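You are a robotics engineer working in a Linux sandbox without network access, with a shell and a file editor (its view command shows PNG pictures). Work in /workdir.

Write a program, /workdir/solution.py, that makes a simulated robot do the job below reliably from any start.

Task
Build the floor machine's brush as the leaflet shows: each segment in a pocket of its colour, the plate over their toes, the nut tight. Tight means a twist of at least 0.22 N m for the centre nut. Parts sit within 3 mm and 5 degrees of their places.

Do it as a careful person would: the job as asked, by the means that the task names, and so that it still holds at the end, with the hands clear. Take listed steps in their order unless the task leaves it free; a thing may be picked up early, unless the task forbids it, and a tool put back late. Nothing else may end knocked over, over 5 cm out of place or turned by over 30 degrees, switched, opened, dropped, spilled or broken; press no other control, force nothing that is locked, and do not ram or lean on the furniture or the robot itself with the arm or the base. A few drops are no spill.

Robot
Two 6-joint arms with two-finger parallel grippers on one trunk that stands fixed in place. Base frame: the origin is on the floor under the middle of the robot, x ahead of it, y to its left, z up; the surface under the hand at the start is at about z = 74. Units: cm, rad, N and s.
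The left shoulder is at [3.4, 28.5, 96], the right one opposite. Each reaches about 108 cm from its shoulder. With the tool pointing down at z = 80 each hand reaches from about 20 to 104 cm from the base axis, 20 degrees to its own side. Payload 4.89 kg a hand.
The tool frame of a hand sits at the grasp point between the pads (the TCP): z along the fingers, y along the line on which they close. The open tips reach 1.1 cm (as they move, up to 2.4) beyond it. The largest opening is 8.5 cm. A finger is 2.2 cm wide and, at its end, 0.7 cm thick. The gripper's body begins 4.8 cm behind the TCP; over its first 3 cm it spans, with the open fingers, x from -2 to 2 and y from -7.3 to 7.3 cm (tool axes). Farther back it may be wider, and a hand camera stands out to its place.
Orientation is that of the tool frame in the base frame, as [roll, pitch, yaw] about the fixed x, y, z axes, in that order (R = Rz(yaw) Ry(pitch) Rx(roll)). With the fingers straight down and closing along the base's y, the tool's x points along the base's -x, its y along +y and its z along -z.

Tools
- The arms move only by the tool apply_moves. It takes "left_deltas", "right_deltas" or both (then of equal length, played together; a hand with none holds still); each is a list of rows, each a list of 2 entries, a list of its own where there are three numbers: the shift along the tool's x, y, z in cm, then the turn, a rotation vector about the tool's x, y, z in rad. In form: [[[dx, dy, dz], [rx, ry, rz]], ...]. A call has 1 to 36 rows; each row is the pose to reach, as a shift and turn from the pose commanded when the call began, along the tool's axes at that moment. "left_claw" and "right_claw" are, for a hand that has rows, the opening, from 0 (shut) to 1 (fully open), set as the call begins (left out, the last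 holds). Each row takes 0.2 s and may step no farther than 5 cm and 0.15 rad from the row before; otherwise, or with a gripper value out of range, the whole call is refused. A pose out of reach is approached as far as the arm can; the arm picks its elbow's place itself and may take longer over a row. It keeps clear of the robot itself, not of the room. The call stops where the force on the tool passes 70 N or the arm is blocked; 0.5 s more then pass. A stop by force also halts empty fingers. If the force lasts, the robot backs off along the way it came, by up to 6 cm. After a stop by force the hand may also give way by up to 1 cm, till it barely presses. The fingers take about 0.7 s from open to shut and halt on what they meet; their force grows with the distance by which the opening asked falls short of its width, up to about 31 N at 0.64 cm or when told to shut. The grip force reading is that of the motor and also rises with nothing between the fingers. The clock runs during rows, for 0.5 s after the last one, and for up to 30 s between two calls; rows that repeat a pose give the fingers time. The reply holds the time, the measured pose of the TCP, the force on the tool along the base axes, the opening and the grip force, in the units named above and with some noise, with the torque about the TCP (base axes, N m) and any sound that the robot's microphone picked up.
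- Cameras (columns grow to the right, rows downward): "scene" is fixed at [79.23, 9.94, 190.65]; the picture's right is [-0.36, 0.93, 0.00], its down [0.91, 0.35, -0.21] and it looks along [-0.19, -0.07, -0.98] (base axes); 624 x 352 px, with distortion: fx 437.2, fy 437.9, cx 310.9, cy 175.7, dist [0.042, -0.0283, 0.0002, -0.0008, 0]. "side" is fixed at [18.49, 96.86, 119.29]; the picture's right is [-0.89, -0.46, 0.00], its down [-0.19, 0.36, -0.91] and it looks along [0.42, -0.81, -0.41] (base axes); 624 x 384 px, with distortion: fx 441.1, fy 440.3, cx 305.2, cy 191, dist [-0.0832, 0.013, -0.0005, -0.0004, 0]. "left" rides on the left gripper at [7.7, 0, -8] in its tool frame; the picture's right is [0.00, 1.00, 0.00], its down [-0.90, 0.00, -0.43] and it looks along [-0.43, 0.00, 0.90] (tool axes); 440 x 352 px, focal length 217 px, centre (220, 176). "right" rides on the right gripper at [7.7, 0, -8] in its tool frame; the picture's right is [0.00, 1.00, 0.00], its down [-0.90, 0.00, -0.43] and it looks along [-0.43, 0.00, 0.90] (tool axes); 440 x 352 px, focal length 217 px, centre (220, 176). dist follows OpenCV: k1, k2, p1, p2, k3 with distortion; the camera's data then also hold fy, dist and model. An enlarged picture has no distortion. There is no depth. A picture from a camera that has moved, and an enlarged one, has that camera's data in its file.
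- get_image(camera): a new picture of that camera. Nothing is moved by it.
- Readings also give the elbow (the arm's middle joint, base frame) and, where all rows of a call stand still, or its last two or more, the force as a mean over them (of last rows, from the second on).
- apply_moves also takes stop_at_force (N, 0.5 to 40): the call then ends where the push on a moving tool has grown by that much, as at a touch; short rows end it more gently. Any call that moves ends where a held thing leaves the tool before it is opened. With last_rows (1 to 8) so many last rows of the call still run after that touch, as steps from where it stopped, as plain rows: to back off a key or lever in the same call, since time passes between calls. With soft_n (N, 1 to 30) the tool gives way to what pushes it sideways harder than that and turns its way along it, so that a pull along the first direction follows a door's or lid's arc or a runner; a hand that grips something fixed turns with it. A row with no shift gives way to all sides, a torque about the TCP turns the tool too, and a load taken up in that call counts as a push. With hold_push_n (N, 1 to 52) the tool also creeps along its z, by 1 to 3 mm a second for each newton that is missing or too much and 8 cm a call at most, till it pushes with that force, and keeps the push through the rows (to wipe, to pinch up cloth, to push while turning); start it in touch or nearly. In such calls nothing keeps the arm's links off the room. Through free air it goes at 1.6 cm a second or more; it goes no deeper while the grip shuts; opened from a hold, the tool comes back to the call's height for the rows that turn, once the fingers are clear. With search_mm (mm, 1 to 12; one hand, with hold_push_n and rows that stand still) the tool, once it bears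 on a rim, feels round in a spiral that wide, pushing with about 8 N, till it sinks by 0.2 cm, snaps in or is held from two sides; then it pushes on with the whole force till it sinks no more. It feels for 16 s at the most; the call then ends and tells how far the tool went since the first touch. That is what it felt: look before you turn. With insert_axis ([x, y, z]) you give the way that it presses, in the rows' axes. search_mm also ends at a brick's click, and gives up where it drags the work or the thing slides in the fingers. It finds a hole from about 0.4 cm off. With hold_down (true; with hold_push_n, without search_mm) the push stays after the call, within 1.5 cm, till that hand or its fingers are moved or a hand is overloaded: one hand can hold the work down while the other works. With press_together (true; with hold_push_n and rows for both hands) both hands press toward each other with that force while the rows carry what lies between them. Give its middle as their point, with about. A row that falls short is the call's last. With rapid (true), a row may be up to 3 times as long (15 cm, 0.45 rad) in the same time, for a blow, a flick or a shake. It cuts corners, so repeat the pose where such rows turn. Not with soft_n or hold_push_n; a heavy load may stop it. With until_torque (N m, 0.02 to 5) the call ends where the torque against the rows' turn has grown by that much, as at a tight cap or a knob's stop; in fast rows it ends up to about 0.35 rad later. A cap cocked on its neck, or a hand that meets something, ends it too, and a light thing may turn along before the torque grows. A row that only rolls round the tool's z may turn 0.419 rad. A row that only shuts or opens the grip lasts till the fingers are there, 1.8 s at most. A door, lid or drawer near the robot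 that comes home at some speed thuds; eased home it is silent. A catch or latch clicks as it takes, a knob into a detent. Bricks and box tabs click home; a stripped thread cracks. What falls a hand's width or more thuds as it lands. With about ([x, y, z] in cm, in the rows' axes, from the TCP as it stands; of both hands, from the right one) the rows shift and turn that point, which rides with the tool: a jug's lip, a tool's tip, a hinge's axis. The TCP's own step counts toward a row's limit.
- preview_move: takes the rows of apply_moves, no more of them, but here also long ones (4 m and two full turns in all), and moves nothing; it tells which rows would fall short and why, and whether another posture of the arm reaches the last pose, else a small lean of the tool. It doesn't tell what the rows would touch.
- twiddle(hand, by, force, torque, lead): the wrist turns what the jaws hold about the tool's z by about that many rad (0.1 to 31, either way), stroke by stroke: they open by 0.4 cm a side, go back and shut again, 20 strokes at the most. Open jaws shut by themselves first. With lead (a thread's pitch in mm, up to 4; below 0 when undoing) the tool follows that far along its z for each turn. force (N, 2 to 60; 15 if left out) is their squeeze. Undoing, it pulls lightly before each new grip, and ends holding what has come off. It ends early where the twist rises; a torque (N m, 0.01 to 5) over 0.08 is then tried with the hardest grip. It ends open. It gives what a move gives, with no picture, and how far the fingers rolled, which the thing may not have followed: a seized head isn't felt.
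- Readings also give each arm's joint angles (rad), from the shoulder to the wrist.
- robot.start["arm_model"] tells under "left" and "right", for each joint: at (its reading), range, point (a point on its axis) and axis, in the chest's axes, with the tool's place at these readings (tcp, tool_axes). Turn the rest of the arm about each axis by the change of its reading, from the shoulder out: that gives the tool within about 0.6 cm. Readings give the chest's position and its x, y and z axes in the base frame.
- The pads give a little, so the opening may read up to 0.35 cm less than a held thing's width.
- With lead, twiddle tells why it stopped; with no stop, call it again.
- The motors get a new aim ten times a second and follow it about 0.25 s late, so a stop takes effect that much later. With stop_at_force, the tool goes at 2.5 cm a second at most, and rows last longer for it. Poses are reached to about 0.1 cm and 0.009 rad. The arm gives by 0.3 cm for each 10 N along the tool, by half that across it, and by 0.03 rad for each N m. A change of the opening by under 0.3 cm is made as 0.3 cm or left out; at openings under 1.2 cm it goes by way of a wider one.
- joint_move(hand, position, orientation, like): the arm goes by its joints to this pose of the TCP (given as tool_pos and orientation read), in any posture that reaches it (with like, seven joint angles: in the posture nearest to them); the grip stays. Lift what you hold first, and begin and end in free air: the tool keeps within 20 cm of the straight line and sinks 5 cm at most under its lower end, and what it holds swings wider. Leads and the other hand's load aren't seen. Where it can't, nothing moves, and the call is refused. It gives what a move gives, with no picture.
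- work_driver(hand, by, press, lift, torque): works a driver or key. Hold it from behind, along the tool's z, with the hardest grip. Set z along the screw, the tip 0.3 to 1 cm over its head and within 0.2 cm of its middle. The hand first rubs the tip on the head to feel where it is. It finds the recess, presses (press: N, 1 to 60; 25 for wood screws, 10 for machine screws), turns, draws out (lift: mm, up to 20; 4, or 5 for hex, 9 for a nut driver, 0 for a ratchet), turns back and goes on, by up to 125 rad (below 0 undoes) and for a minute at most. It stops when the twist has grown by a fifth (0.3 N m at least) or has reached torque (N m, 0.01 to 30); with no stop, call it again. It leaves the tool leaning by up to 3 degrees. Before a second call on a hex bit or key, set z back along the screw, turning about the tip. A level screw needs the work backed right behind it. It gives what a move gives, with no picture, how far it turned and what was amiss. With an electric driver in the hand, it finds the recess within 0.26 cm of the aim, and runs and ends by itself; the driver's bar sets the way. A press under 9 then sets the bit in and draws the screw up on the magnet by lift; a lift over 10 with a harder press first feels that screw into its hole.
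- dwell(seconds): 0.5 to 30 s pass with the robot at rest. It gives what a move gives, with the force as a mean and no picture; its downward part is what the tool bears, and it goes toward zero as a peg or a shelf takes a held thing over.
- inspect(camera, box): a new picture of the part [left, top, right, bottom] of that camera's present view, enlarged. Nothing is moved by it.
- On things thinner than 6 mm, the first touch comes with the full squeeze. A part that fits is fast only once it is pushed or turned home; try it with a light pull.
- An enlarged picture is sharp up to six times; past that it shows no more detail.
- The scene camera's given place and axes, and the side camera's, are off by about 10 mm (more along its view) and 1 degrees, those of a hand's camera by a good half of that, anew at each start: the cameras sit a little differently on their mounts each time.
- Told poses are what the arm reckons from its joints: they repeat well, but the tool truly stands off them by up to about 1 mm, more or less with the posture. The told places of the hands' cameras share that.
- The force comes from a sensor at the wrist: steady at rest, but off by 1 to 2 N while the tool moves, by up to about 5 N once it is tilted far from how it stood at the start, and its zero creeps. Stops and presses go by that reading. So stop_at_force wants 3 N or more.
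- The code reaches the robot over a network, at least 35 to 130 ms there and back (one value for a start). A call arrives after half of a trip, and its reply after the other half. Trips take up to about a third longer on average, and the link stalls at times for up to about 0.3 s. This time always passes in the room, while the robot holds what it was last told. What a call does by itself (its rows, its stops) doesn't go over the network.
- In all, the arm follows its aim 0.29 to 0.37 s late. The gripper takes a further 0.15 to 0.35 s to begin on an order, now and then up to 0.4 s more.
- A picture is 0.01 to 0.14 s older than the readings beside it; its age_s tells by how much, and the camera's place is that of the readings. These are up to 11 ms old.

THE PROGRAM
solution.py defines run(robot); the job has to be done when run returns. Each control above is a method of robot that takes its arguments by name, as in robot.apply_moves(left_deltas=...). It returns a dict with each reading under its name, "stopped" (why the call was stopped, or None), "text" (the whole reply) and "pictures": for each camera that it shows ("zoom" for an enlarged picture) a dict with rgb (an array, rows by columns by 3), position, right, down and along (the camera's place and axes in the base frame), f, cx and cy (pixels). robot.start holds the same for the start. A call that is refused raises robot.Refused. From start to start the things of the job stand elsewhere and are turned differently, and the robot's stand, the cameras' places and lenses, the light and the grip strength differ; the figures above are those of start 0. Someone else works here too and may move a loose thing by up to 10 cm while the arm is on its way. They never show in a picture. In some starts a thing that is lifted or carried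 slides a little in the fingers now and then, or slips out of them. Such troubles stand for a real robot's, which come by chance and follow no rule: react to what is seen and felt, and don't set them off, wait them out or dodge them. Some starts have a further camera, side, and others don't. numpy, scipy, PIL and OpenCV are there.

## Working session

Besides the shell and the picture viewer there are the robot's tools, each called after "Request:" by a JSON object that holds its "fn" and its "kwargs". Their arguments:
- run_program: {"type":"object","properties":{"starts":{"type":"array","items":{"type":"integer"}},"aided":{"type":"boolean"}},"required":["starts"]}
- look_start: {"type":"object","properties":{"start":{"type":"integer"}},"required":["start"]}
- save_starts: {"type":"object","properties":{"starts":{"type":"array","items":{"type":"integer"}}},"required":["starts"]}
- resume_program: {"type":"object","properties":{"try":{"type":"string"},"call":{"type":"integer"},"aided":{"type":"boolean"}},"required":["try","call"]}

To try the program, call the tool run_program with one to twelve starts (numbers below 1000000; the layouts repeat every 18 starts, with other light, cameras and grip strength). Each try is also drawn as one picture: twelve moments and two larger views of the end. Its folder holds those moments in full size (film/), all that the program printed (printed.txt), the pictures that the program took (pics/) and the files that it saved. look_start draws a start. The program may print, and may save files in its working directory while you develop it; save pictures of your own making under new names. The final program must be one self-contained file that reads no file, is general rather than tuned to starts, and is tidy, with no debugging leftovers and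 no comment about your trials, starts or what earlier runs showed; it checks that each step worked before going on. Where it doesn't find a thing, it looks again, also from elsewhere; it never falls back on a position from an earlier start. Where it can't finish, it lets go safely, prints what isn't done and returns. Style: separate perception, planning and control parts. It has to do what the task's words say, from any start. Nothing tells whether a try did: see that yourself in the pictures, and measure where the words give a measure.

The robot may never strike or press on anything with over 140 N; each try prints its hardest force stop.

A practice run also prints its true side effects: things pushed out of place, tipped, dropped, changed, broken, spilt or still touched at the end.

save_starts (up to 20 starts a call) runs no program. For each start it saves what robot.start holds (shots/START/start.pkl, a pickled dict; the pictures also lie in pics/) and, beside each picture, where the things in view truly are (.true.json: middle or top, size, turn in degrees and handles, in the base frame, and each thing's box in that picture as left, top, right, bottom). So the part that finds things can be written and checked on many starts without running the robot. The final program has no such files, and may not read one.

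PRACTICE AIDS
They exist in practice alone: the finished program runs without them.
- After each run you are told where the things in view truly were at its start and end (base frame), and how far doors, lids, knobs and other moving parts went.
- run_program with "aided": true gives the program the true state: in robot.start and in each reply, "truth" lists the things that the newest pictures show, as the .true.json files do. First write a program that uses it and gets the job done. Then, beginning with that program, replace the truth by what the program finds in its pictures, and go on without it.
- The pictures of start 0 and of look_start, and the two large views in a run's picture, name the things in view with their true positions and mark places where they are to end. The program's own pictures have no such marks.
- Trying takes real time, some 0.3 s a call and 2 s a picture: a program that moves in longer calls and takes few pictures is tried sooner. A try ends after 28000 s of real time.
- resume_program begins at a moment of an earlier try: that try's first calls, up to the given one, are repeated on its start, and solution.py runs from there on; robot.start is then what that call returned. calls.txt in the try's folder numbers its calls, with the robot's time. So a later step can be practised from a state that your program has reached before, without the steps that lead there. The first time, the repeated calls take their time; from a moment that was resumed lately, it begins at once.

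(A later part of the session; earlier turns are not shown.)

```bash
cd /workdir && cat src/4_control.py
```

```text
# ======================================================================================
# Control
# ======================================================================================

STILL = [[0.0, 0.0, 0.0], [0.0, 0.0, 0.0]]


class Arm:
    """One arm with its gripper and camera. `load` is the part in the hand, posed in the tool's frame."""

    def __init__(self, robot, side):
        self.robot, self.side, self.readings = robot, side, dict(robot.start)
        self.mount, self.offset = np.eye(4), np.zeros(3)
        self.load, self.load_width = None, 0.0
        self.tint = table_tint(robot.start["pictures"][side]["rgb"])

    @property
    def pose(self):
        """The tool's pose, in the frame in which its camera measures."""
        turn = Rotation.from_euler("xyz", self.readings[f"{self.side}_orientation"]).as_rotvec()
        return make_pose(self.offset + self.readings[f"{self.side}_tool_pos"], turn)

    @property
    def width(self):
        return self.readings[f"{self.side}_width"]

    @property
    def balls(self):
        return hand_balls(self.width, self.load)

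    def look(self, window=None):
        """A picture from the hand's camera, of the whole view or of a window in it, less the gripper."""
        if window is None:
            shot = self.robot.get_image(camera=self.side)["pictures"][self.side]
        else:
            shot = self.robot.inspect(camera=self.side, box=window)["pictures"]["zoom"]
        picture = Picture(shot, self.tint, self.mount)
        self.offset = self.offset + 0.5 * np.clip(picture.tool[:3, 3] - self.pose[:3, 3], -0.15, 0.15)
        return picture.without(placed(hand_shapes(self.width), picture.tool), 0.1)

    def send(self, rows, **options):
        """Plays rows; returns why they were stopped, or None."""
        reply = self.robot.apply_moves(**{f"{self.side}_deltas": rows}, **options)
        self.readings.update(reply)
        if self.load is not None:
            self.check_hold()
        return reply["stopped"]

    def check_hold(self):
        """The fingers close further when a segment slides off its block, and right up when a part is gone."""
        closed_by, self.load_width = self.load_width - self.width, self.width
        if self.width < 1.0:
            kind, self.load = self.load.kind, None
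            raise Setback("it slipped out of the fingers", (kind, self.pose[:3, 3]))
        if closed_by > (0.2 if self.load.is_segment else 0.6):
            raise Setback("it has slid in the fingers")

    def play(self, poses, **options):
        start = self.pose
        steps = [relative(start, pose) for pose in poses]
        return self.send([[step[:3, 3].tolist(), turn_of(step).tolist()] for step in steps], **options)

    def claw(self, opening):
        return {} if opening is None else {f"{self.side}_claw": min(opening / FULL_OPENING, 1.0)}

    def follow(self, poses, opening=None):
        """Moves through free air and comes to rest at the last pose."""
        while poses:
            count = 34 if all(angle_between(self.pose, pose) < 2.4 for pose in poses[:34]) else 18
            batch, poses = poses[:count], poses[count:]
            stopped = self.play(batch + batch[-1:] * 2, **self.claw(opening))
            if stopped or np.linalg.norm(self.pose[:3, 3] - batch[-1][:3, 3]) > 1.0:
                raise Setback(f"the {self.side} arm did not get there ({stopped})")

    def line(self, goal, stride):
        start = self.pose
        step = relative(start, goal)
        rows = math.ceil(np.clip(max(np.linalg.norm(step[:3, 3]) / stride, angle_between(start, goal) / 0.1), 1, 34))
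        return [start @ make_pose(share * step[:3, 3], share * turn_of(step)) for share in np.arange(1, rows + 1) / rows]

    def shift_to(self, goal, stride=2.5, opening=None):
        self.follow(self.line(goal, stride), opening)

    def feel_to(self, goal, force, stride):
        """Goes toward the goal till it meets this force; returns whether it did."""
        return bool(self.play(self.line(goal, stride), stop_at_force=force))

    def lower(self, goal, force, slow_from=1.5):
        """Goes down to the goal and a little past it, slowly at the end; returns whether it met this force."""
        return (self.feel_to(shifted(goal, slow_from * UP), max(force, 6), 0.4)
                or self.feel_to(shifted(goal, -0.8 * UP), force, 0.15))

    def feel_for_hole(self, force, radius_mm):
        """Presses straight down and feels round in a spiral till the part sinks in."""
        down = (self.pose[:3, :3].T @ -UP).tolist()
        self.send([STILL] * 20, hold_push_n=force, search_mm=radius_mm, insert_axis=down)

    def set_fingers(self, opening):
        self.send([STILL] * 5, **self.claw(opening))

    def take(self, grip):
        """Shuts the fingers; returns whether they hold something as wide as the grip expects."""
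        self.set_fingers(0)
        if abs(self.width - grip.width) > (0.45 if grip.suits_assembly else 0.7):
            return False
        self.load, self.load_width = Part(grip.kind, np.linalg.inv(grip.held)), self.width
        return True

    def release(self):
        self.load = None
        self.set_fingers(self.width + 1.3)

    def twist(self, by, torque):
        """Screws the nut by that angle; returns how far the fingers rolled and whether the torque was met."""
        self.load = None
        reply = self.robot.twiddle(hand=self.side, by=by, force=15, torque=torque,
                                   lead=math.copysign(THREAD_PITCH_MM, by))
        self.readings.update(reply)
        return abs(reply.get("fingers rolled", 0.0)), "torque" in (reply["stopped"] or "")
```

```bash
cd /workdir && cat src/5_job.py
```

```text
# ======================================================================================
# The job
# ======================================================================================

ROUNDS_PER_PART = 24
TIGHT_TORQUE = 0.32
SEGMENT_WINDOW, FINGERS_WINDOW = [110, 22, 330, 198], [165, 176, 275, 264]


class Job:
    """The steps of the job. `doubts` lists kinds of parts and places where they may lie amiss."""

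    def __init__(self, robot):
        chest = np.eye(4)
        chest[:3, :3], chest[:3, 3] = np.transpose(robot.start["chest axes"]), robot.start["chest position"]
        self.world = World()
        self.arms = {side: Arm(robot, side) for side in ("left", "right")}
        self.planner = Planner(self.world, {side: Linkage(robot.start["arm_model"][side], chest) for side in self.arms})
        self.busy_side, self.plan, self.doubts = "left", None, []

    def build(self):
        """Works through the parts in the leaflet's order, trying anew after each setback."""
        self.get_bearings()
        fewest, rounds = math.inf, 0
        while wanted := [kind for kind in KINDS for _ in range(self.world.wanted(kind))]:
            fewest, rounds = min(fewest, len(wanted)), 1 if len(wanted) < fewest else rounds + 1
            if rounds > ROUNDS_PER_PART:
                raise Unfinished(f"a {wanted[0]} part would not go to its place")
            try:
                self.advance(wanted[0])
            except Setback as setback:
                print(f"Setback with a {wanted[0]} part: {setback}")
                self.doubts += filter(None, [setback.doubt])

    def advance(self, kind):
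        """Makes one journey with a part: to its place, or to a better spot on the table."""
        self.free_hands()
        while self.doubts:
            self.scan(*self.doubts.pop(), doubtful=True)
        self.search(kind)
        if self.world.filled and not self.world.fitted:
            self.check_segments()
        if not self.world.wanted(kind):
            return
        self.plan = self.planner.next_plan(kind, self.busy_side)
        if self.plan is None:
            raise Unfinished(f"no {kind} part was found that the hands can take")
        arm = self.engage(self.plan.side)
        self.sight_part(arm)
        self.pick_up(arm)
        if self.plan.relay:
            self.set_down(arm)
        else:
            {"plate": self.fit_plate, "nut": self.fit_nut}.get(kind, self.fit_segment)(arm)

    def left_to_do(self):
        empty = len(POCKETS) - len(self.world.filled)
        return ([f"{empty} of the segments are not in their pockets"] * (empty > 0)
                + ["the plate is not on"] * self.world.wanted("plate")
                + ["the nut is not tight"] * self.world.wanted("nut"))

    def finish(self):
        """Sets down what is still held and draws both hands clear."""
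        for arm in sorted(self.arms.values(), key=lambda arm: arm.side != self.busy_side):
            for step in (self.set_down, self.let_go, self.rest):
                try:
                    if arm.load is not None or step == self.rest:
                        step(arm)
                except (Setback, Unfinished, arm.robot.Refused) as trouble:
                    print(f"While clearing the {arm.side} hand: {trouble}")

    # ---- Moving about ----

    def go(self, arm, goal, opening=None):
        arm.follow(self.planner.route(arm.side, arm.pose, goal, arm.balls), opening)

    def go_over(self, arm, goal):
        """Carries the hand's load to a safe height above this pose of the hand."""
        self.go(arm, self.planner.risen(arm.side, goal, arm.balls, LIFT))

    def rise(self, arm, height=LIFT):
        """Lifts the hand and its load straight up till they are this high over the table."""
        goal = self.planner.risen(arm.side, arm.pose, arm.balls, height)
        if goal[2, 3] - arm.pose[2, 3] > 1:
            arm.shift_to(goal)

    def rest(self, arm):
        goal = self.planner.rest_pose(arm.side)
        if spacing(arm.pose, goal) > 2:
            self.rise(arm)
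            self.go(arm, goal)

    def engage(self, side):
        """Sends the other arm to its rest and returns this one."""
        self.rest(self.arms[other_side(side)])
        self.busy_side = side
        return self.arms[side]

    def view(self, arm, target, distance, aim, like=None):
        like = level_pose(0, 0, 0, yaw_of(arm.pose)) @ FINGERS_DOWN if like is None else like
        self.go(arm, self.planner.viewpoint(arm.side, np.asarray(target, float), distance, aim, like, arm.balls))

    def view_from(self, arm, target, distance, turn, pitch):
        """Brings the camera to bear on the target, turned and pitched so far from the arm's easiest posture."""
        easiest = self.planner.linkages[arm.side].posture(make_pose(target) @ FINGERS_DOWN)[0] + math.pi
        like = level_pose(0, 0, 0, easiest + turn) @ FINGERS_DOWN @ make_pose(turn=(0, pitch, 0))
        self.view(arm, target, distance, 0.25, like)

    # ---- Finding out where things are ----

    def get_bearings(self):
        """Finds the disc and the leaflet, calibrates both hand cameras on the disc, and lists the parts."""
        world, pictures = self.world, []
        for x, y, lean in ((42, 28, 0.0), (50, 33, 0.35), (42, 16, 0.15), (58, 24, 0.2)):
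            for arm, sign in zip(self.arms.values(), (1, -1)):
                lookout = level_pose(x, sign * y, world.table + 38, math.pi) @ FINGERS_DOWN
                self.go(arm, lookout @ make_pose(turn=(0, -lean, 0)), FULL_OPENING)
                pictures.append((arm, arm.look()))
            if len(pictures) >= 4 and self.spot_disc_and_leaflet([picture for _, picture in pictures]):
                break
        else:
            raise Unfinished("the disc and the leaflet were not both found")
        faces = [self.calibrate(self.engage(side)) for side in ("right", "left")]
        world.disc[2, 3] = np.mean(faces)
        world.table = world.leaflet[2, 3] = world.disc[2, 3] - DISC_THICKNESS
        for arm, picture in pictures:
            picture.pose = picture.told @ arm.mount
        pictures = [picture for _, picture in pictures]
        world.leaflet = fit_outline(pictures, [LEAFLET_BOARD], world.leaflet, (2, 2, 0, 0, 0, 0.1), 2.0).pose
        self.list_parts(pictures)
        for kind in KINDS:
            self.search(kind)

    def spot_disc_and_leaflet(self, pictures):
        world = self.world
        world.leaflet = find_leaflet(pictures, world.table)
        guesses = [(picture, find_disc(picture, world.table + DISC_THICKNESS)) for picture in pictures]
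        fits = [fit_outline([picture], disc_shapes(), guess, (2, 2, 0, 0, 0, 0.2), 1.5)
                for picture, guess in guesses if guess is not None]
        best = max(fits, key=lambda fit: sum(fit.agreed.values()), default=None)
        world.disc = best.pose if best and best.support("mark") > 0.4 else None
        return world.disc is not None and world.leaflet is not None

    def calibrate(self, arm):
        """Finds how the hand's camera truly sits, from several views of the disc; returns the disc's height."""
        views = ((-1.5, 0.0, (0, 5)), (-0.7, 0.45, (-4, 0)), (0.0, 0.0, (0, -7)), (0.0, 0.1, (0, 7)),
                 (0.7, -0.3, (-3, 0)), (1.5, 0.1, (0, -5)))
        for _ in range(3):
            pictures, discs = [], []
            for turn, pitch, aside in views:
                self.view_from(arm, self.world.disc[:3, 3] + (*aside, 0), 26, turn, pitch)
                picture = arm.look()
                disc = self.rough_disc(picture)
                if disc is not None:
                    self.world.disc = disc
                    pictures.append(picture)
                    discs.append(disc)
            if len(pictures) >= 4:
                mount, disc, misfit = calibrate_camera(pictures, discs)
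                if misfit < 0.6:
                    arm.mount, self.world.disc = mount, disc
                    return disc[2, 3]
        raise Unfinished(f"the {arm.side} hand's camera could not be calibrated")

    def rough_disc(self, picture):
        """The disc as found in a wide picture, with its pockets numbered as before. Or None."""
        known = self.world.disc
        disc = find_disc(picture, known[2, 3])
        if disc is None:
            return None
        return level_pose(*disc[:3, 3], yaw_of(known) + wrap(yaw_of(disc) - yaw_of(known), math.pi / 2))

    def measure_disc(self, arm, pictures, *signs):
        """Fits the disc to close pictures; returns whether the shapes named bear the fit out."""
        world = self.world
        if arm.load is not None:
            pictures = [picture.without(placed(arm.load.shapes, picture.tool)) for picture in pictures]
        fit = fit_outline(pictures, disc_shapes(world.filled), world.disc, (1, 1, 0, 0, 0, 0.1), 0.7)
        if fit.support(*signs) < 0.6 or fit.sought.get("rim", math.inf) < 40 and "rim" in signs:
            return False
        world.disc = fit.pose
        return True

    def find_disc_again(self, arm):
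        """Looks for the disc from higher up."""
        world = self.world
        self.view(arm, world.disc[:3, 3], 40, 0.1)
        picture = arm.look()
        disc = self.rough_disc(picture)
        if disc is not None:
            fits = [fit_outline([picture], disc_shapes(world.filled), disc @ level_pose(0, 0, 0, quarters * math.pi / 2),
                                (2, 2, 0, 0, 0, 0.2), 1.5) for quarters in (0, 1, -1, 2)]
            world.disc = max(fits, key=lambda fit: round(fit.support("mark", "block"), 1)).pose

    def less_leaflet(self, picture):
        return picture.without(placed([LEAFLET_BOARD], self.world.leaflet))

    def standing_parts(self, picture, kind):
        """The parts of this kind that a picture shows standing on the table."""
        world = self.world
        picture = self.less_leaflet(picture).without(placed(disc_shapes(world.filled)[1:], world.disc))
        return [part for part in find_parts(picture, kind, world.table) if spacing(part.pose, world.disc) > DISC_RADIUS]

    def list_parts(self, pictures):
        parts = [part for picture in pictures for kind in KINDS for part in self.standing_parts(picture, kind)]
        for part in sorted(parts, key=lambda part: (not part.is_segment, -part.rating)):
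            self.world.note(part)

    def evidence(self, picture, kind, ignored=None):
        return Evidence(self.less_leaflet(picture), kind, self.world.shapes(ignored))

    def search(self, kind):
        """Looks all over the table and the disc till no part of this kind is missing."""
        world = self.world
        sides = (1, -1) if self.busy_side == "left" else (-1, 1)
        offsets = [(x, side * y) for side in sides for x, y in ((-8, 22), (-5, 45), (18, 45), (18, 25))]
        for x, y in [*offsets, (0, 0), (-20, 0)]:
            if world.lacks(kind):
                self.scan(kind, world.disc[:3, 3] + (x, y, 0))
        if world.lacks(kind):
            self.survey(self.engage(self.busy_side), kind, world.disc[:3, 3] + 3 * UP, [])

    def scan(self, kind, place, doubtful=False):
        """Looks down on a place and surveys what lies there unaccounted for."""
        world = self.world
        arm = self.engage(self.busy_side if doubtful or abs(place[1]) < 12 else "left" if place[1] > 0 else "right")
        self.rise(arm, LIFT + 6)
        try:
            self.view_from(arm, (*place[:2], world.table), 34, 0.0, 0.1)
        except Setback:
            return
        picture = arm.look()
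        self.measure_disc(arm, [picture], "rim")
        world.loose = [part for part in world.loose if not is_gone(picture, part)]
        for sought in dict.fromkeys((kind, *COLOURS)):
            spots = [part.middle for part in self.standing_parts(picture, sought) if sought not in COLOURS]
            for spot in spots + self.evidence(picture, sought).spots(world.table, world.disc):
                nearby = doubtful and sought in COLOURS and np.linalg.norm(spot[:2] - place[:2]) < 12
                if nearby or world.lacks(sought):
                    self.survey(arm, sought, spot, [picture])

    def survey(self, arm, kind, spot, pictures):
        """Looks at a spot from three sides and takes in the part that lies there, if one does."""
        if abs(spot[1]) > 25:
            arm = self.engage("left" if spot[1] > 0 else "right")
        for turn in (0.0, -1.9, 1.9):
            try:
                self.view_from(arm, spot, 24, turn, -0.25)
            except Setback:
                continue
            pictures = [*pictures, arm.look()]
        world = self.world
        part = locate_part([self.evidence(picture, kind) for picture in pictures], kind, spot, world.table)
        if part is None or len(pictures) < 2:
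            return
        world.forget_at(part)
        name, home = world.home_under(part) or (None, None)
        if home is not None and abs(self.feel_top(kind, home, self.arms)) < 0.2:
            (world.filled if part.is_segment else world.fitted).add(name)
        else:
            world.note_surveyed(part)

    def feel_top(self, kind, place, sides):
        """Feels for the top of a part that should be in this place; returns by how much it stands too high."""
        side, contact = self.planner.touch_pose(kind, place, sides)
        arm = self.engage(side)
        self.rise(arm)
        self.go(arm, self.planner.risen(side, contact, arm.balls, LIFT + 2), TOUCHES[kind][0])
        arm.set_fingers(TOUCHES[kind][0])
        arm.lower(contact, 4)
        excess = arm.pose[2, 3] - contact[2, 3]
        self.rise(arm, LIFT + 2)
        return excess

    # ---- Taking parts up and setting them down ----

    def lose_track(self, part, reason):
        """Forgets where the part is, and returns a setback that has it sought."""
        self.world.loose.remove(part)
        return Setback(reason, (part.kind, part.middle))

    def sight_part(self, arm):
        """Hovers over the part till it shows where expected, and fits the plan to it as seen there."""
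        world = self.world
        for _ in range(4):
            part = self.plan.part
            self.go(arm, self.plan.hover, self.plan.grip.opening)
            picture = arm.look()
            standing = [] if part.fallen else self.standing_parts(picture, part.kind)
            seen = min(standing, key=lambda other: spacing(other.pose, part.pose), default=None)
            if seen is None or spacing(seen.pose, part.pose) > 2.5:
                if part.surveyed and self.evidence(picture, part.kind, part).rate(part) > 0.25:
                    return
                break
            if not part.is_segment:
                seen.pose = level_pose(*seen.pose[:3, 3], yaw_of(part.pose))
            world.loose[world.loose.index(part)] = seen
            self.plan = replace(self.plan, part=seen)
            if spacing(seen.pose, part.pose) < 1.2 and angle_between(seen.pose, part.pose) < 0.2:
                if self.planner.pick_cost(self.plan) < math.inf:
                    return
            plan = self.planner.plan(seen, self.plan.pocket)
            if plan is None or plan.side != arm.side:
                raise Setback("it lies otherwise than it seemed")
            self.plan = plan
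        raise self.lose_track(self.plan.part, "it is not where it was")

    def pick_up(self, arm):
        plan = self.plan
        arm.shift_to(plan.grasp @ make_pose((0, 0, -6)))
        touched = arm.feel_to(plan.grasp, 6, 0.35)
        if touched and plan.part.fallen and np.linalg.norm(arm.pose[:3, 3] - plan.grasp[:3, 3]) < 0.5:
            arm.shift_to(arm.pose @ make_pose((0, 0, -0.4)))
            touched = False
        if touched or not arm.take(plan.grip):
            arm.set_fingers(plan.grip.opening)
            arm.shift_to(plan.hover)
            raise self.lose_track(plan.part, "the fingers met something" if touched else "the fingers missed it")
        self.world.loose.remove(plan.part)
        arm.shift_to(plan.lifted)
        self.rise(arm)

    def set_down(self, arm):
        """Lays the held part on a free spot of the table."""
        self.rise(arm)
        spot = self.planner.free_spot(self.plan)
        if spot is None:
            raise Unfinished("there is no free spot to set a part down")
        part, goal = Part(arm.load.kind, spot), spot @ self.plan.grip.held
        self.go_over(arm, goal)
        arm.lower(goal, 4)
        arm.release()
        if self.plan.part.fallen:
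            self.doubts.append((part.kind, part.middle))
        else:
            self.world.note(part)
        arm.shift_to(arm.pose @ make_pose((0, 0, -LIFT)))

    def let_go(self, arm):
        """Lowers the held part onto whatever is under it and opens the fingers."""
        arm.feel_to(shifted(arm.pose, (self.world.table + 2 - arm.pose[2, 3]) * UP), 4, 0.5)
        arm.release()

    def free_hands(self):
        for arm in self.arms.values():
            if arm.load is not None:
                self.set_down(arm)

    # ---- Fitting parts ----

    def measure_hold(self, arm, picture):
        """Finds where the part sits in the fingers, and makes sure that it has not slid far."""
        planned = picture.tool @ np.linalg.inv(self.plan.grip.held)
        fit = fit_held(picture, arm.load.kind, planned, (0.5, 0.5, 0, 0, 0, 0))
        support, slack = (0.8, 0.4) if arm.load.is_segment else (0.6, 0.18)
        if fit.support("block", "toe", "hole", "ring") < support or spacing(fit.pose, planned) > slack:
            raise Setback("it has slid in the fingers")
        arm.load.pose = relative(picture.tool, fit.pose)

    def press_home(self, arm, place, clear, slack):
        """Lowers the held part into its place from `clear` above, feeling for it if need be.

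        Returns whether it then bears on something within `slack` of the right height.
        """
        goal = place @ np.linalg.inv(arm.load.pose)
        self.go_over(arm, goal)
        arm.lower(goal, 7, clear)
        if slack < arm.pose[2, 3] - goal[2, 3] < clear - 0.2:
            arm.feel_for_hole(9, 3)
            if arm.pose[2, 3] - goal[2, 3] > slack:
                arm.feel_to(shifted(arm.pose, (goal[2, 3] - 0.9 - arm.pose[2, 3]) * UP), 12, 0.15)
        return -0.4 < arm.pose[2, 3] - goal[2, 3] <= slack

    def fit_segment(self, arm):
        world, pocket = self.world, self.plan.pocket
        for _ in range(2):
            mark = transform(world.disc, mark_shape(pocket).corners.mean(axis=0))
            self.view(arm, mark, 21.5, 0.05, world.disc @ seat(pocket) @ self.plan.grip.held)
            picture = arm.look(SEGMENT_WINDOW)
            self.measure_hold(arm, picture)
            if not self.measure_disc(arm, [picture], f"mark {pocket}"):
                self.find_disc_again(arm)
            elif self.press_home(arm, world.disc @ seat(pocket) @ make_pose((0.06, 0, 0)), 1.3, 0.15):
                arm.release()
                world.filled.add(pocket)
                return
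            self.rise(arm)
        raise Setback("it would not go into its pocket")

    def check_segments(self):
        """Looks down on the whole disc and makes sure that each filled pocket holds its segment upright."""
        world, arm = self.world, self.engage(self.busy_side)
        self.rise(arm)
        self.view(arm, world.disc[:3, 3], 34, 0.18)
        picture = arm.look()
        if not self.measure_disc(arm, [picture], "rim"):
            self.find_disc_again(arm)
            picture = arm.look()
        for colour in COLOURS:
            ratings = {pocket: self.evidence(picture, colour, pocket).rate(world.seated(pocket))
                       for pocket in world.filled if pocket_colour(pocket) == colour}
            worst = min(ratings, key=ratings.get, default=None)
            stray = not world.lacks(colour) and self.evidence(picture, colour).area_over(world.disc) > 2
            if ratings and (stray or ratings[worst] < -0.3):
                world.filled.remove(worst)
                raise Setback(f"a {colour} segment is not upright in its pocket", (colour, world.seated(worst).middle))

    def fit_on_stud(self, arm, height, clear, slack):
        """Puts the held plate or nut over the stud, down to this height above the disc's face."""
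        world = self.world
        for _ in range(3):
            self.measure_hold(arm, arm.look(FINGERS_WINDOW))
            place = self.planner.stud_place(arm.side, arm.pose, self.plan.grip, height)
            self.go_over(arm, place @ self.plan.grip.held)
            if not self.measure_disc(arm, [arm.look()], "rim"):
                self.find_disc_again(arm)
                continue
            if self.press_home(arm, level_pose(*world.disc[:2, 3], place[2, 3], yaw_of(place)), clear, slack):
                return
            self.rise(arm)
        raise Setback("it would not go over the stud")

    def fit_plate(self, arm):
        self.fit_on_stud(arm, TOE_HEIGHT, STUD_HEIGHT - TOE_HEIGHT + 0.5, 0.25)
        arm.release()
        self.world.fitted.add("plate")
        self.rise(arm)

    def fit_nut(self, arm):
        """Starts the nut on the stud and screws it tight; backs it off and goes on if it binds too high."""
        start = STUD_HEIGHT - 0.6
        self.fit_on_stud(arm, start, 1.1, 0.3)
        top, travel = arm.pose[2, 3], start - TOE_HEIGHT - PLATE_HEIGHT
        for _ in range(3):
            tight = self.screw_down(arm, top, travel)
            around, opening = arm.pose, arm.width
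            gap = self.feel_top("nut", shifted(self.world.disc, (TOE_HEIGHT + PLATE_HEIGHT) * UP), [arm.side])
            if tight and abs(gap) < 0.25:
                self.world.fitted.add("nut")
                return
            if gap < -0.25:
                raise Setback("it is not on the stud", ("nut", self.world.disc[:3, 3]))
            self.go(arm, self.planner.risen(arm.side, around, arm.balls, LIFT + 2), opening)
            arm.feel_to(around, 6, 0.35)
            arm.twist(-7, 1.0)
            top, travel = arm.pose[2, 3], gap + 0.14
        raise Unfinished("the nut did not come tight")

    def screw_down(self, arm, top, travel):
        """Turns the nut, following it down from `top`; returns whether it stood firm against the torque."""
        turned = 0.0
        for _ in range(6):
            rolled, met = arm.twist(20, TIGHT_TORQUE)
            if met and rolled < 0.5:
                return True
            turned += rolled
            sunk = min(turned / (2 * math.pi) * THREAD_PITCH_MM / 10, travel)
            arm.shift_to(shifted(arm.pose, (top - sunk - arm.pose[2, 3]) * UP))
        return False


def run(robot):
    job = Job(robot)
    try:
        job.build()
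    except (Unfinished, Setback, robot.Refused) as trouble:
        print(f"Stopped: {trouble}")
    finally:
        job.finish()
    missing = job.left_to_do()
    print("Not done: " + "; ".join(missing) if missing else "The brush is built.")
```

```bash
cd /workdir && cat dev/spy.py dev/make.sh dev/load.py dev/pics.py dev/calls.py dev/sub.py; ls dev runs
```

```text
# ---------------------------------------------------------------- development tracer
import pickle as _pickle, time as _time, traceback as _traceback
np.set_printoptions(precision=2, suppress=True, linewidth=200)
_LOG, _TRACE, _STATE = [], [], {"n": 0, "t": 0, "truth": None, "pic": 0, "job": None, "picks": 0, "carry": 0}
_DROPS = None
def _show(T): return np.r_[T[:3, 3], turn_of(T)]
def _say(*a):
    _TRACE.append(f"[{_STATE['n']} {_STATE['t']:.0f}s] " + " ".join(str(x) for x in a))
def _near(word, pose):
    ts = [t for t in _STATE["truth"] or () if word in t["name"]]
    t = min(ts, key=lambda t: np.hypot(*(pose[:2, 3] - t["centre"][:2])), default=None)
    return t and (t["centre"], t["yaw"], t["tilt"])
def _word(kind): return "segment" if kind in COLOURS else kind
def _pp(T): return f"({T[0,3]:.2f},{T[1,3]:.2f},{T[2,3]:.2f},{math.degrees(yaw_of(T)):.1f})"
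def _pc(p):
    c = transform(p.pose, [0, 0, 2.55 if p.is_segment else 0.8])
    return f"({c[0]:.2f},{c[1]:.2f},{c[2]:.2f},y{math.degrees(yaw_of(p.pose)):.0f},t{math.degrees(math.acos(min(1, p.pose[2, 2]))):.0f})"
class _Spy:
    def __init__(self, robot):
        self._r = robot; self.start = robot.start; self.Refused = robot.Refused
        self._rng = np.random.default_rng(int(robot.start["pictures"]["left"]["rgb"].sum()) % 100000 + (_DROPS or {}).get("seed", 0))
        self._left = dict((_DROPS or {}).get("count", {}))
    def apply_moves(self, **k):
        job = _STATE["job"]; side = "left" if "left_deltas" in k else "right"; arm = job and job.arms[side]
        rows = k[side + "_deltas"]
        if _DROPS and arm and arm.load is not None and set(k) <= {side + "_deltas", "stop_at_force"} and not job.plan.relay and self._left.get(arm.load.kind, 0) > 0 \
                and len(job.world.filled) >= _DROPS.get("filled", 0) and len(rows) > 4 and self._rng.random() < _DROPS["chance"]:
            self._left[arm.load.kind] -= 1
            cut = int(self._rng.integers(1, len(rows) - 2)); lead = max(cut - 2, 0); first = np.eye(4)
            _say("DEVDROP", arm.load.kind, cut, len(rows))
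            if lead:
                self._call("apply_moves", **{**k, side + "_deltas": rows[:lead]}); first = make_pose(*rows[lead - 1])
            rest = [relative(first, make_pose(*row)) for row in rows[lead:lead + (5 if len(k) == 1 else 1)]]
            self._call("apply_moves", **{side + "_deltas": [[r[:3, 3].tolist(), turn_of(r).tolist()] for r in rest], side + "_claw": 0.75})
            self._call("apply_moves", **{side + "_deltas": [STILL] * 2 + [[(make_pose(turn=turn_of(arm.pose))[:3, :3].T @ (4 * UP)).tolist(), [0, 0, 0]]] * 3})
            return self._call("apply_moves", **{side + "_deltas": [STILL] * 5, side + "_claw": 0.0})
        return self._call("apply_moves", **k)
    def __getattr__(self, name):
        return lambda **k: self._call(name, **k)
    def _call(self, name, **k):
        rep = getattr(self._r, name)(**k)
        _STATE["n"] += 1; _STATE["t"] = rep.get("time", _STATE["t"])
        if rep.get("pictures"): _STATE["truth"] = rep.get("truth")
        _LOG.append((name, k, {a: b for a, b in rep.items() if a != "pictures"},
                     {c: {a: (b if a != "rgb" else cv2.imencode(".png", b)[1]) for a, b in p.items()} for c, p in (rep.get("pictures") or {}).items()}))
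        side = k.get("hand") or ("left" if "left_deltas" in k else "right")
        if name in ("apply_moves", "twiddle") and (rep["stopped"] or len(k) > 2):
            _say("  ", name, {a: b for a, b in k.items() if "deltas" not in a and a not in ("insert_axis", "hand", "lead")}, rep[side + "_tool_pos"], "w", rep[side + "_width"], (rep["stopped"] or "").replace("the force on the tool changed by as much as was asked; the commanded pose now lies on the row's line, as far along as the tool got", "force")[:110], rep.get("fingers rolled", ""))
        extra = [l for l in rep["text"].split("\n") if "sound" in l.lower() or "heard" in l.lower()]
        if extra: _say("   SOUND", extra)
        return rep
def _wrap(owner, name, after=None, before=None):
    inner = getattr(owner, name) if not isinstance(owner, dict) else owner[name]
    def outer(*a, **k):
        if before: before(*a, **k)
        result = inner(*a, **k)
        if after: after(result, *a, **k)
        return result
    owner.__setitem__(name, outer) if isinstance(owner, dict) else setattr(owner, name, outer)
_SNAP = {}
def _snap(job, *a, **k): _SNAP[_STATE["n"]] = _pickle.dumps({key: [vars(p).copy() for p in v] if key == "loose" else v for key, v in vars(job.world).items()})
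def _lean(T): return round(math.degrees(lean_of(T)))
_wrap(globals(), "calibrate_camera", lambda r, *a: _say("calib", np.round(_show(r[0]), 3).tolist(), _pp(r[1]), round(r[2], 2), _near("disc", r[1])))
_wrap(globals(), "fit_held", lambda r, pic, kind, guess, *a: _say("held", (100 * _show(relative(guess, r.pose)))[:2].round().astype(int), round(r.support("block", "toe", "hole", "ring"), 2), _pp(r.pose), _near(_word(kind), r.pose)))
_wrap(Job, "get_bearings", lambda r, job: _say("world", _pp(job.world.leaflet), [(p.kind, _pp(p.pose)) for p in job.world.loose]))
_wrap(globals(), "find_parts", lambda r, *a: _say("seen", [(p.kind, _pp(p.pose), round(float(p.rating), 2), _near(_word(p.kind), p.pose)) for p in r]) if r and _STATE.get("on") else None)
_wrap(Job, "get_bearings", lambda r, job: _STATE.update(on=True))
_wrap(Job, "scan", before=lambda job, kind, place, doubtful=False: _say("SCAN", kind, np.round(place[:2]), doubtful))
_wrap(Job, "survey", before=lambda job, arm, kind, spot, pics: _say("SURVEY", kind, np.round(spot, 1)))
_wrap(Job, "evidence", before=_snap)
_wrap(Job, "advance", before=_snap)
_wrap(Planner, "next_plan", before=_snap)
_wrap(globals(), "locate_part", lambda r, *a: _say("LOCATED", r and (r.kind, _pc(r), round(float(r.rating), 2), _near(_word(r.kind), r.pose))))
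_wrap(Evidence, "rate", lambda r, *a: _STATE.setdefault("inplace", []).append(round(float(r), 2)))
_wrap(Evidence, "area_over", lambda r, *a: _STATE.setdefault("inplace", []).append(f"A{r:.1f}"))
_wrap(Job, "check_segments", lambda r, job: _say("checked", _STATE.pop("inplace", None)), before=lambda job: _STATE.pop("inplace", None))
_wrap(Job, "measure_disc", lambda r, job, *a: _say("disc", r, _pp(job.world.disc), _near("disc", job.world.disc)))
_wrap(Job, "sight_part", before=lambda job, arm: _say("PICK", job.plan.part.kind, _pc(job.plan.part), job.plan.side, "pocket", job.plan.pocket, "relay" * job.plan.relay, "w", job.plan.grip.width, "lean", _lean(job.plan.grasp), _lean(job.plan.rest @ job.plan.grip.held), "up" if job.plan.rest[2, 2] > 0.5 else "side", round(job.plan.cost, 1)))
_wrap(Arm, "take", lambda r, arm, grip: _say("took", r, arm.width) if not (r and grip.suits_assembly) else None)
_wrap(Planner, "free_spot", lambda r, *a: _say("spot", r is not None and _pp(r)))
_wrap(Job, "press_home", lambda r, job, arm, place, *a: _say("home", r, np.round(relative(place, arm.pose @ arm.load.pose)[:3, 3], 2)))
_wrap(Job, "feel_top", lambda r, job, kind, *a: _say("FELT", kind, round(r, 2)))
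_wrap(Arm, "feel_for_hole", before=lambda *a: _say("SPIRAL"))
_print = print
def print(*a):
    _say("SAY", *a)
    if not str(a[0]).startswith("Setback"): _print(*a)
_run = run
def run(robot):
    t0 = _time.time()
    _wrap(Job, "build", before=lambda job: _STATE.update(job=job))
    try:
        _run(_Spy(robot))
    except Exception:
        print(_traceback.format_exc()[-900:])
    open("trace.txt", "w").write("\n".join(_TRACE) + "\n")
    _pickle.dump({"log": _LOG, "snap": _SNAP, "arms": {s: (a.mount, a.tint) for s, a in _STATE["job"].arms.items()} if _STATE["job"] else None}, open("log.pkl", "wb"))
    print(f"calls {_STATE['n']} robot {_STATE['t']:.0f}s real {_time.time() - t0:.0f}s")
#!/bin/bash
cd /workdir; cat src/[0-9]_*.py > solution.py
if [ "$1" != final ]; then cat dev/spy.py >> solution.py; if [ -n "$1" ]; then echo "_DROPS = $1" >> solution.py; fi; fi
python -c "import ast;ast.parse(open('solution.py').read())"; python -m pyflakes solution.py 2>/dev/null; wc -l solution.py
import pickle,sys,time,json,glob
SRC=''.join(open(f).read() for f in sorted(glob.glob('/workdir/src/[0-9]_*.py')))
exec(compile(SRC,'all','exec'))
np.set_printoptions(precision=3, suppress=True, linewidth=170)
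def show(T): return np.r_[T[:3,3],turn_of(T)]
sys.path.insert(0,'/workdir/dev'); from mont import mont
exec(open('/workdir/dev/draw.py').read())
_cache={}
def runlog(run):
    if run not in _cache: _cache[run]=pickle.load(open(glob.glob(f'/workdir/runs/{run}*/log.pkl')[0],'rb'))
    return _cache[run]
def shot(run,n):
    "picture of call n (1-based): (rgb, Picture, truth)"
    D=runlog(run); name,k,rep,pics=D['log'][n-1]; s=dict(list(pics.values())[0]); s['rgb']=cv2.imdecode(s['rgb'],1)
    mount,tint=D['arms'].get(k['camera'],(np.eye(4),None))
    return s['rgb'],Picture(s,table_tint(s['rgb']) if tint is None else tint,mount),rep.get('truth')
def piccalls(run): return [i+1 for i,l in enumerate(runlog(run)['log']) if l[3]]
def label(im,text):
    im=np.ascontiguousarray(im); cv2.putText(im,str(text),(4,16),0,0.55,(255,255,0),1,cv2.LINE_AA); return im
exec(open('/workdir/dev/load.py').read())
run=sys.argv[1]; calls=piccalls(run); sel=[]
for a in sys.argv[2:]:
    if '-' in a: lo,hi=map(int,a.split('-')); sel+=[n for n in calls if lo<=n<=hi]
    else: sel.append(int(a))
mont([label(np.clip(shot(run,n)[0]*1.3,0,255).astype(np.uint8),n) for n in sel],'/workdir/view/m.png',cols=min(4,len(sel)))
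exec(open('/workdir/dev/load.py').read())
D=runlog(sys.argv[1])
for a in sys.argv[2:]:
    lo,hi=map(int,a.split('-'))
    for n in range(lo,hi+1):
        name,k,rep,pics=D['log'][n-1]; side=k.get('hand') or k.get('camera') or ('left' if 'left_deltas' in k else 'right')
        if pics: print(n,name); continue
        print(n,name[:5],side[0],len(k.get(side+'_deltas',[])),{a:(round(b,2) if isinstance(b,float) else b) for a,b in k.items() if 'deltas' not in a and a!='insert_axis'},f"t{rep['time']:.1f}",rep[side+'_tool_pos'],np.round(rep[side+'_orientation'],2).tolist(),'w',rep[side+'_width'],'F',rep[side+'_wrist_force'],'M',rep[side+'_moment'],rep[side+'_finger_force'],(rep['stopped'] or '')[:50])
    print()
P,L,C,J,S,H='/workdir/src/2_perception.py','/workdir/src/3_planning.py','/workdir/src/4_control.py','/workdir/src/5_job.py','/workdir/src/1_shapes.py','/workdir/src/0_head.py'
def sub(path, old, new, count=1):
    s=open(path).read(); assert s.count(old)==count, (path, old, s.count(old)); open(path,'w').write(s.replace(old,new))
dev:
cal0.pkl
cal0.py
calls.py
col.py
draw.py
e1.py
e2.py
e3.py
e4.py
e5.py
explib.py
geo0.py
geo1.py
geo2.py
layouts.pkl
load.py
make.sh
mont.py
pics.py
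spy.py
sub.py
t3.py
t_detect.py
t_fallen.py
t_fine.py
t_fine2.py
t_hold.py
t_kin.py
t_lifts.py
t_maps.py
t_plan.py
t_pocket.py
t_rescue.py
t_seated.py
t_seen.py
t_slide.py

runs:
002_start0
003_start0
004_start0
005_start0
006_start0
007_start0
009_start0
010_start0
010_start1
010_start2
010_start4
011_start10
011_start11
011_start3
011_start5
011_start6
011_start7
011_start8
011_start9
012_start10
012_start3
012_start5
012_start6
013_start10
013_start12
013_start13
013_start14
013_start15
013_start16
013_start17
013_start2
014_start0
014_start1
014_start13
014_start14
014_start16
014_start17
014_start2
014_start7
```

```bash
cd /workdir && for s in 0 1 13; do echo "=== $s"; grep -v _claw runs/014_start$s/trace.txt | grep -v apply_moves | awk '/PICK plate/{f=1} f' | cut -c1-170 | head -50; done
```

```text
=== 0
[170 366s] PICK plate (58.98,53.28,74.78,y0,t0) left pocket None  w 3.2 lean 0 0 up 1.4
[172 371s] seen [('plate', '(58.82,53.20,73.98,0.0)', 1.78, ([58.8, 53.2, 74.8], 55.0, 0))]
[177 381s] held [-1 -3] 1.0 (58.83,53.24,81.89,-0.3) ([58.9, 53.2, 82.8], 55.0, 0)
[181 393s] disc True (54.99,7.79,75.38,3.5) ([54.9, 7.7, 76.5], 3.0, 0)
[182 395s] DEVDROP plate 1 7
[185 401s] SAY Setback with a plate part: it slipped out of the fingers
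[185 401s] SCAN plate [55.  8.] True
[188 407s] disc True (54.90,7.78,75.38,3.0) ([54.9, 7.7, 76.5], 3.0, 0)
[188 407s] SURVEY plate [69.8  0.8 76. ]
[195 423s] LOCATED None
[195 423s] SURVEY plate [ 79.2 -54.2  76. ]
[203 445s] LOCATED ('plate', '(79.44,-57.92,78.22,y85,t46)', 0.7, ([54.9, 7.7, 77.0], 76.0, 0))
[205 451s] disc True (54.86,7.77,75.38,3.1) ([54.9, 7.7, 76.5], 3.0, 0)
[205 451s] checked [0.58, 0.4, 0.45, 0.65, 'A0.0', 0.38, 0.36, 0.33, 0.59, 'A0.0']
[205 451s] PICK plate (79.44,-57.92,78.22,y85,t46) right pocket None relay w 3.2 lean 46 0 up 106.0
[211 469s] took False 0.0
[213 473s] SAY Setback with a plate part: the fingers missed it
[213 473s] SCAN plate [ 79. -58.] True
[216 479s] disc False (54.86,7.77,75.38,3.1) ([54.9, 7.7, 76.5], 3.0, 0)
[216 479s] SURVEY plate [ 99.5 -53.8  76. ]
[223 497s] LOCATED ('plate', '(98.07,-53.20,78.63,y94,t90)', 0.65, ([54.9, 7.7, 77.0], 76.0, 0))
[225 503s] disc True (54.89,7.73,75.38,3.3) ([54.9, 7.7, 76.5], 3.0, 0)
[225 503s] checked [0.52, 0.42, 0.46, 0.68, 'A0.0', 0.44, 0.24, 0.22, 0.61, 'A0.0']
[225 503s] SAY Stopped: no plate part was found that the hands can take
[226 507s] SAY Not done: the plate is not on; the nut is not tight
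=== 1
[182 409s] PICK plate (88.29,19.01,74.80,y0,t0) left pocket None  w 3.2 lean 0 0 up 2.0
[184 412s] seen [('plate', '(88.10,19.08,74.00,0.0)', 1.69, ([88.1, 19.0, 74.8], 19.0, 0))]
[187 421s] DEVDROP plate 2 6
[190 427s] SAY Setback with a plate part: it slipped out of the fingers
[190 427s] SCAN plate [88. 19.] True
[193 432s] disc False (62.23,-3.60,75.40,0.0) ([62.3, -3.6, 76.5], 0.0, 0)
[193 432s] seen [('plate', '(88.09,19.02,74.00,0.0)', 2.0, ([88.1, 19.0, 74.8], 20.0, 0))]
[193 432s] SURVEY plate [88.1 19.  74.1]
[200 448s] LOCATED ('plate', '(88.13,19.05,74.79,y-146,t1)', 1.25, ([88.1, 19.0, 74.8], 20.0, 0))
[202 452s] disc True (62.28,-3.68,75.40,-0.1) ([62.3, -3.6, 76.5], 0.0, 0)
[202 452s] checked [0.78, 0.8, 0.67, 0.81, 'A0.0', 0.75, 0.73, 0.7, 0.73, 'A0.0']
[202 452s] PICK plate (88.14,19.04,74.80,y-146,t0) left pocket None  w 3.2 lean 0 0 up 2.0
[205 460s] seen [('plate', '(88.16,19.08,74.00,0.0)', 1.73, ([88.1, 19.0, 74.8], 20.0, 0))]
[208 468s] DEVDROP plate 2 6
[211 473s] SAY Setback with a plate part: it slipped out of the fingers
[211 473s] SCAN plate [88. 19.] True
[214 479s] disc False (62.28,-3.68,75.40,-0.1) ([62.3, -3.6, 76.5], 0.0, 0)
[214 479s] seen [('plate', '(88.10,19.00,74.00,0.0)', 2.0, ([88.1, 19.0, 74.8], 20.0, 0))]
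[214 479s] SURVEY plate [88.1 19.  74.1]
[221 494s] LOCATED ('plate', '(88.12,19.01,74.79,y-172,t1)', 1.26, ([88.1, 19.0, 74.8], 20.0, 0))
[223 498s] disc True (62.29,-3.67,75.40,-0.0) ([62.3, -3.6, 76.5], 0.0, 0)
[223 498s] checked [0.76, 0.8, 0.74, 0.79, 'A0.0', 0.73, 0.76, 0.67, 0.74, 'A0.0']
[223 498s] PICK plate (88.13,19.01,74.80,y-172,t0) left pocket None  w 3.2 lean 0 0 up 2.0
[226 506s] seen [('plate', '(88.16,19.06,74.00,0.0)', 1.72, ([88.1, 19.0, 74.8], 20.0, 0))]
[229 514s] DEVDROP plate 1 6
[232 520s] SAY Setback with a plate part: it slipped out of the fingers
[232 520s] SCAN plate [88. 19.] True
[235 526s] disc False (62.29,-3.67,75.40,-0.0) ([62.3, -3.6, 76.5], 0.0, 0)
[235 526s] seen [('plate', '(88.14,18.96,74.00,0.0)', 2.0, ([88.2, 19.0, 74.8], 19.0, 0))]
[235 526s] SURVEY plate [88.1 19.  74.1]
[242 541s] LOCATED ('plate', '(88.15,18.99,74.82,y75,t1)', 1.26, ([88.2, 19.0, 74.8], 19.0, 0))
[244 545s] disc True (62.25,-3.69,75.40,-0.1) ([62.3, -3.6, 76.5], 0.0, 0)
[244 545s] checked [0.77, 0.79, 0.68, 0.8, 'A0.0', 0.74, 0.7, 0.63, 0.74, 'A0.0']
[244 545s] PICK plate (88.15,18.98,74.80,y75,t0) left pocket None  w 3.2 lean 0 0 up 2.0
[247 553s] seen [('plate', '(88.18,19.06,74.00,0.0)', 1.77, ([88.2, 19.0, 74.8], 19.0, 0))]
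[252 563s] held [-9  5] 1.0 (88.10,18.93,81.93,74.7) ([88.2, 18.9, 82.8], 19.0, 0)
[254 566s] disc True (62.31,-3.61,75.40,-0.2) ([62.3, -3.6, 76.5], 0.0, 0)
[257 576s] home True [-0.02 -0.02 -0.02]
[261 586s] PICK nut (66.86,-31.24,74.80,y0,t0) right pocket None  w 3.7 lean 0 0 up 2.5
[264 592s] seen [('nut', '(66.98,-31.36,74.00,0.0)', 1.87, ([67.0, -31.3, 74.8], 94.0, 0))]
[269 602s] held [-2  2] 1.0 (66.99,-31.35,82.04,0.3) ([67.1, -31.3, 82.9], 94.0, 1)
[273 614s] disc True (62.21,-3.67,75.40,0.2) ([62.3, -3.6, 76.5], 0.0, 0)
[274 616s] DEVDROP nut 3 7
[278 622s] SAY Setback with a nut part: it slipped out of the fingers
[278 622s] SCAN nut [62. -4.] True
[282 630s] disc True (62.20,-3.70,75.40,0.1) ([62.3, -3.6, 76.5], 0.0, 0)
[282 630s] SURVEY nut [78.5  5.8 76. ]
[289 645s] LOCATED None
[289 645s] SURVEY nut [82.5 57.8 76. ]
[297 668s] LOCATED None
=== 13
[172 382s] PICK plate (83.63,25.83,74.78,y0,t0) left pocket None  w 3.2 lean 0 0 up 1.6
[174 387s] seen [('plate', '(83.49,26.02,73.98,0.0)', 1.89, ([83.5, 26.0, 74.8], -90.0, 0))]
[179 397s] held [ 4 -3] 1.0 (83.50,25.96,81.89,-0.0) ([83.5, 26.0, 82.6], -90.0, 0)
[179 397s] DEVDROP plate 7 10
[183 405s] SAY Setback with a plate part: it slipped out of the fingers
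[183 405s] SCAN plate [63. -1.] True
[186 411s] disc True (63.25,-1.48,75.38,2.1) ([63.4, -1.4, 76.5], -178.0, 0)
[186 411s] SURVEY plate [72.   7.5 76. ]
[193 427s] LOCATED ('plate', '(68.32,5.34,81.29,y-47,t1)', 1.21, ([68.4, 5.4, 81.3], -88.0, 0))
[195 430s] disc True (63.31,-1.56,75.38,2.0) ([63.4, -1.4, 76.5], -178.0, 0)
[195 430s] checked [0.74, 0.72, 0.68, 0.83, 'A0.0', 0.07, 0.75, 0.64, 0.74, 'A0.0']
[195 430s] PICK plate (68.32,5.34,81.29,y-47,t1) left pocket None relay w 3.2 lean 1 0 up 103.5
[203 451s] spot (68.00,21.00,73.98,-92.0)
[210 478s] SCAN plate [68. 21.] True
[214 486s] disc True (63.21,-1.59,75.38,1.2) ([63.4, -1.4, 76.5], -178.0, 0)
[214 486s] seen [('plate', '(68.03,20.93,73.98,0.0)', 2.0, ([68.1, 21.0, 74.8], -133.0, 0))]
[214 486s] SURVEY plate [68.  20.9 74.1]
[221 502s] LOCATED ('plate', '(68.04,20.99,74.76,y-85,t1)', 1.25, ([68.1, 21.0, 74.8], -133.0, 0))
[223 506s] disc True (63.32,-1.53,75.38,2.0) ([63.4, -1.4, 76.5], -178.0, 0)
[223 506s] checked [0.74, 0.71, 0.65, 0.83, 'A0.0', 0.77, 0.73, 0.52, 0.74, 'A0.0']
[223 506s] PICK plate (68.04,20.98,74.78,y-85,t0) left pocket None  w 3.2 lean 0 0 up 1.9
[225 509s] seen [('plate', '(68.03,20.96,73.98,0.0)', 2.0, ([68.1, 21.0, 74.8], -133.0, 0))]
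[228 517s] DEVDROP plate 1 6
[231 523s] SAY Setback with a plate part: it slipped out of the fingers
[231 523s] SCAN plate [68. 21.] True
[234 528s] disc True (63.22,-1.60,75.38,1.4) ([63.4, -1.4, 76.5], -178.0, 0)
[234 528s] seen [('plate', '(68.06,20.93,73.98,0.0)', 2.0, ([68.1, 21.0, 74.8], -132.0, 0))]
[234 528s] SURVEY plate [68.1 20.9 74.1]
[241 544s] LOCATED ('plate', '(68.07,21.00,74.81,y177,t1)', 1.25, ([68.1, 21.0, 74.8], -132.0, 0))
[243 548s] disc True (63.35,-1.53,75.38,2.0) ([63.4, -1.4, 76.5], -178.0, 0)
[243 548s] checked [0.75, 0.81, 0.64, 0.82, 'A0.0', 0.71, 0.71, 0.57, 0.78, 'A0.0']
[243 548s] PICK plate (68.06,20.99,74.78,y177,t0) left pocket None  w 3.2 lean 0 0 up 1.9
[245 552s] seen [('plate', '(68.04,21.02,73.98,0.0)', 2.0, ([68.1, 21.0, 74.8], -132.0, 0))]
[248 560s] DEVDROP plate 3 6
[252 568s] SAY Setback with a plate part: it slipped out of the fingers
[252 568s] SCAN plate [68. 21.] True
[255 570s] disc True (63.21,-1.56,75.38,1.2) ([63.4, -1.4, 76.5], -178.0, 0)
[255 570s] seen [('plate', '(68.07,21.03,73.98,0.0)', 2.0, ([68.1, 21.1, 74.8], -133.0, 0))]
[255 570s] SURVEY plate [68.1 21.  74.1]
[262 586s] LOCATED ('plate', '(68.09,21.07,74.79,y-112,t1)', 1.25, ([68.1, 21.1, 74.8], -133.0, 0))
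[264 590s] disc True (63.36,-1.53,75.38,2.0) ([63.4, -1.4, 76.5], -178.0, 0)
[264 590s] checked [0.75, 0.79, 0.61, 0.82, 'A0.0', 0.77, 0.7, 0.55, 0.74, 'A0.0']
[264 590s] PICK plate (68.09,21.06,74.78,y-112,t0) left pocket None  w 3.2 lean 0 0 up 1.9
[266 592s] seen [('plate', '(68.08,21.07,73.98,0.0)', 2.0, ([68.1, 21.1, 74.8], -133.0, 0))]
[271 602s] held [-5 -2] 0.59 (68.15,21.09,81.92,-112.1) ([68.2, 21.1, 82.8], -133.0, 1)
[271 602s] SAY Setback with a plate part: it has slid in the fingers
[271 602s] spot (68.00,21.00,73.98,-112.0)
[278 621s] disc True (63.33,-1.53,75.38,2.0) ([63.4, -1.4, 76.5], -178.0, 0)
[278 621s] checked [0.76, 0.78, 0.73, 0.81, 'A0.0', 0.75, 0.7, 0.71, 0.7, 'A0.0']
[278 621s] PICK plate (68.00,21.00,74.78,y-112,t0) left pocket None  w 3.2 lean 0 0 up 1.9
```

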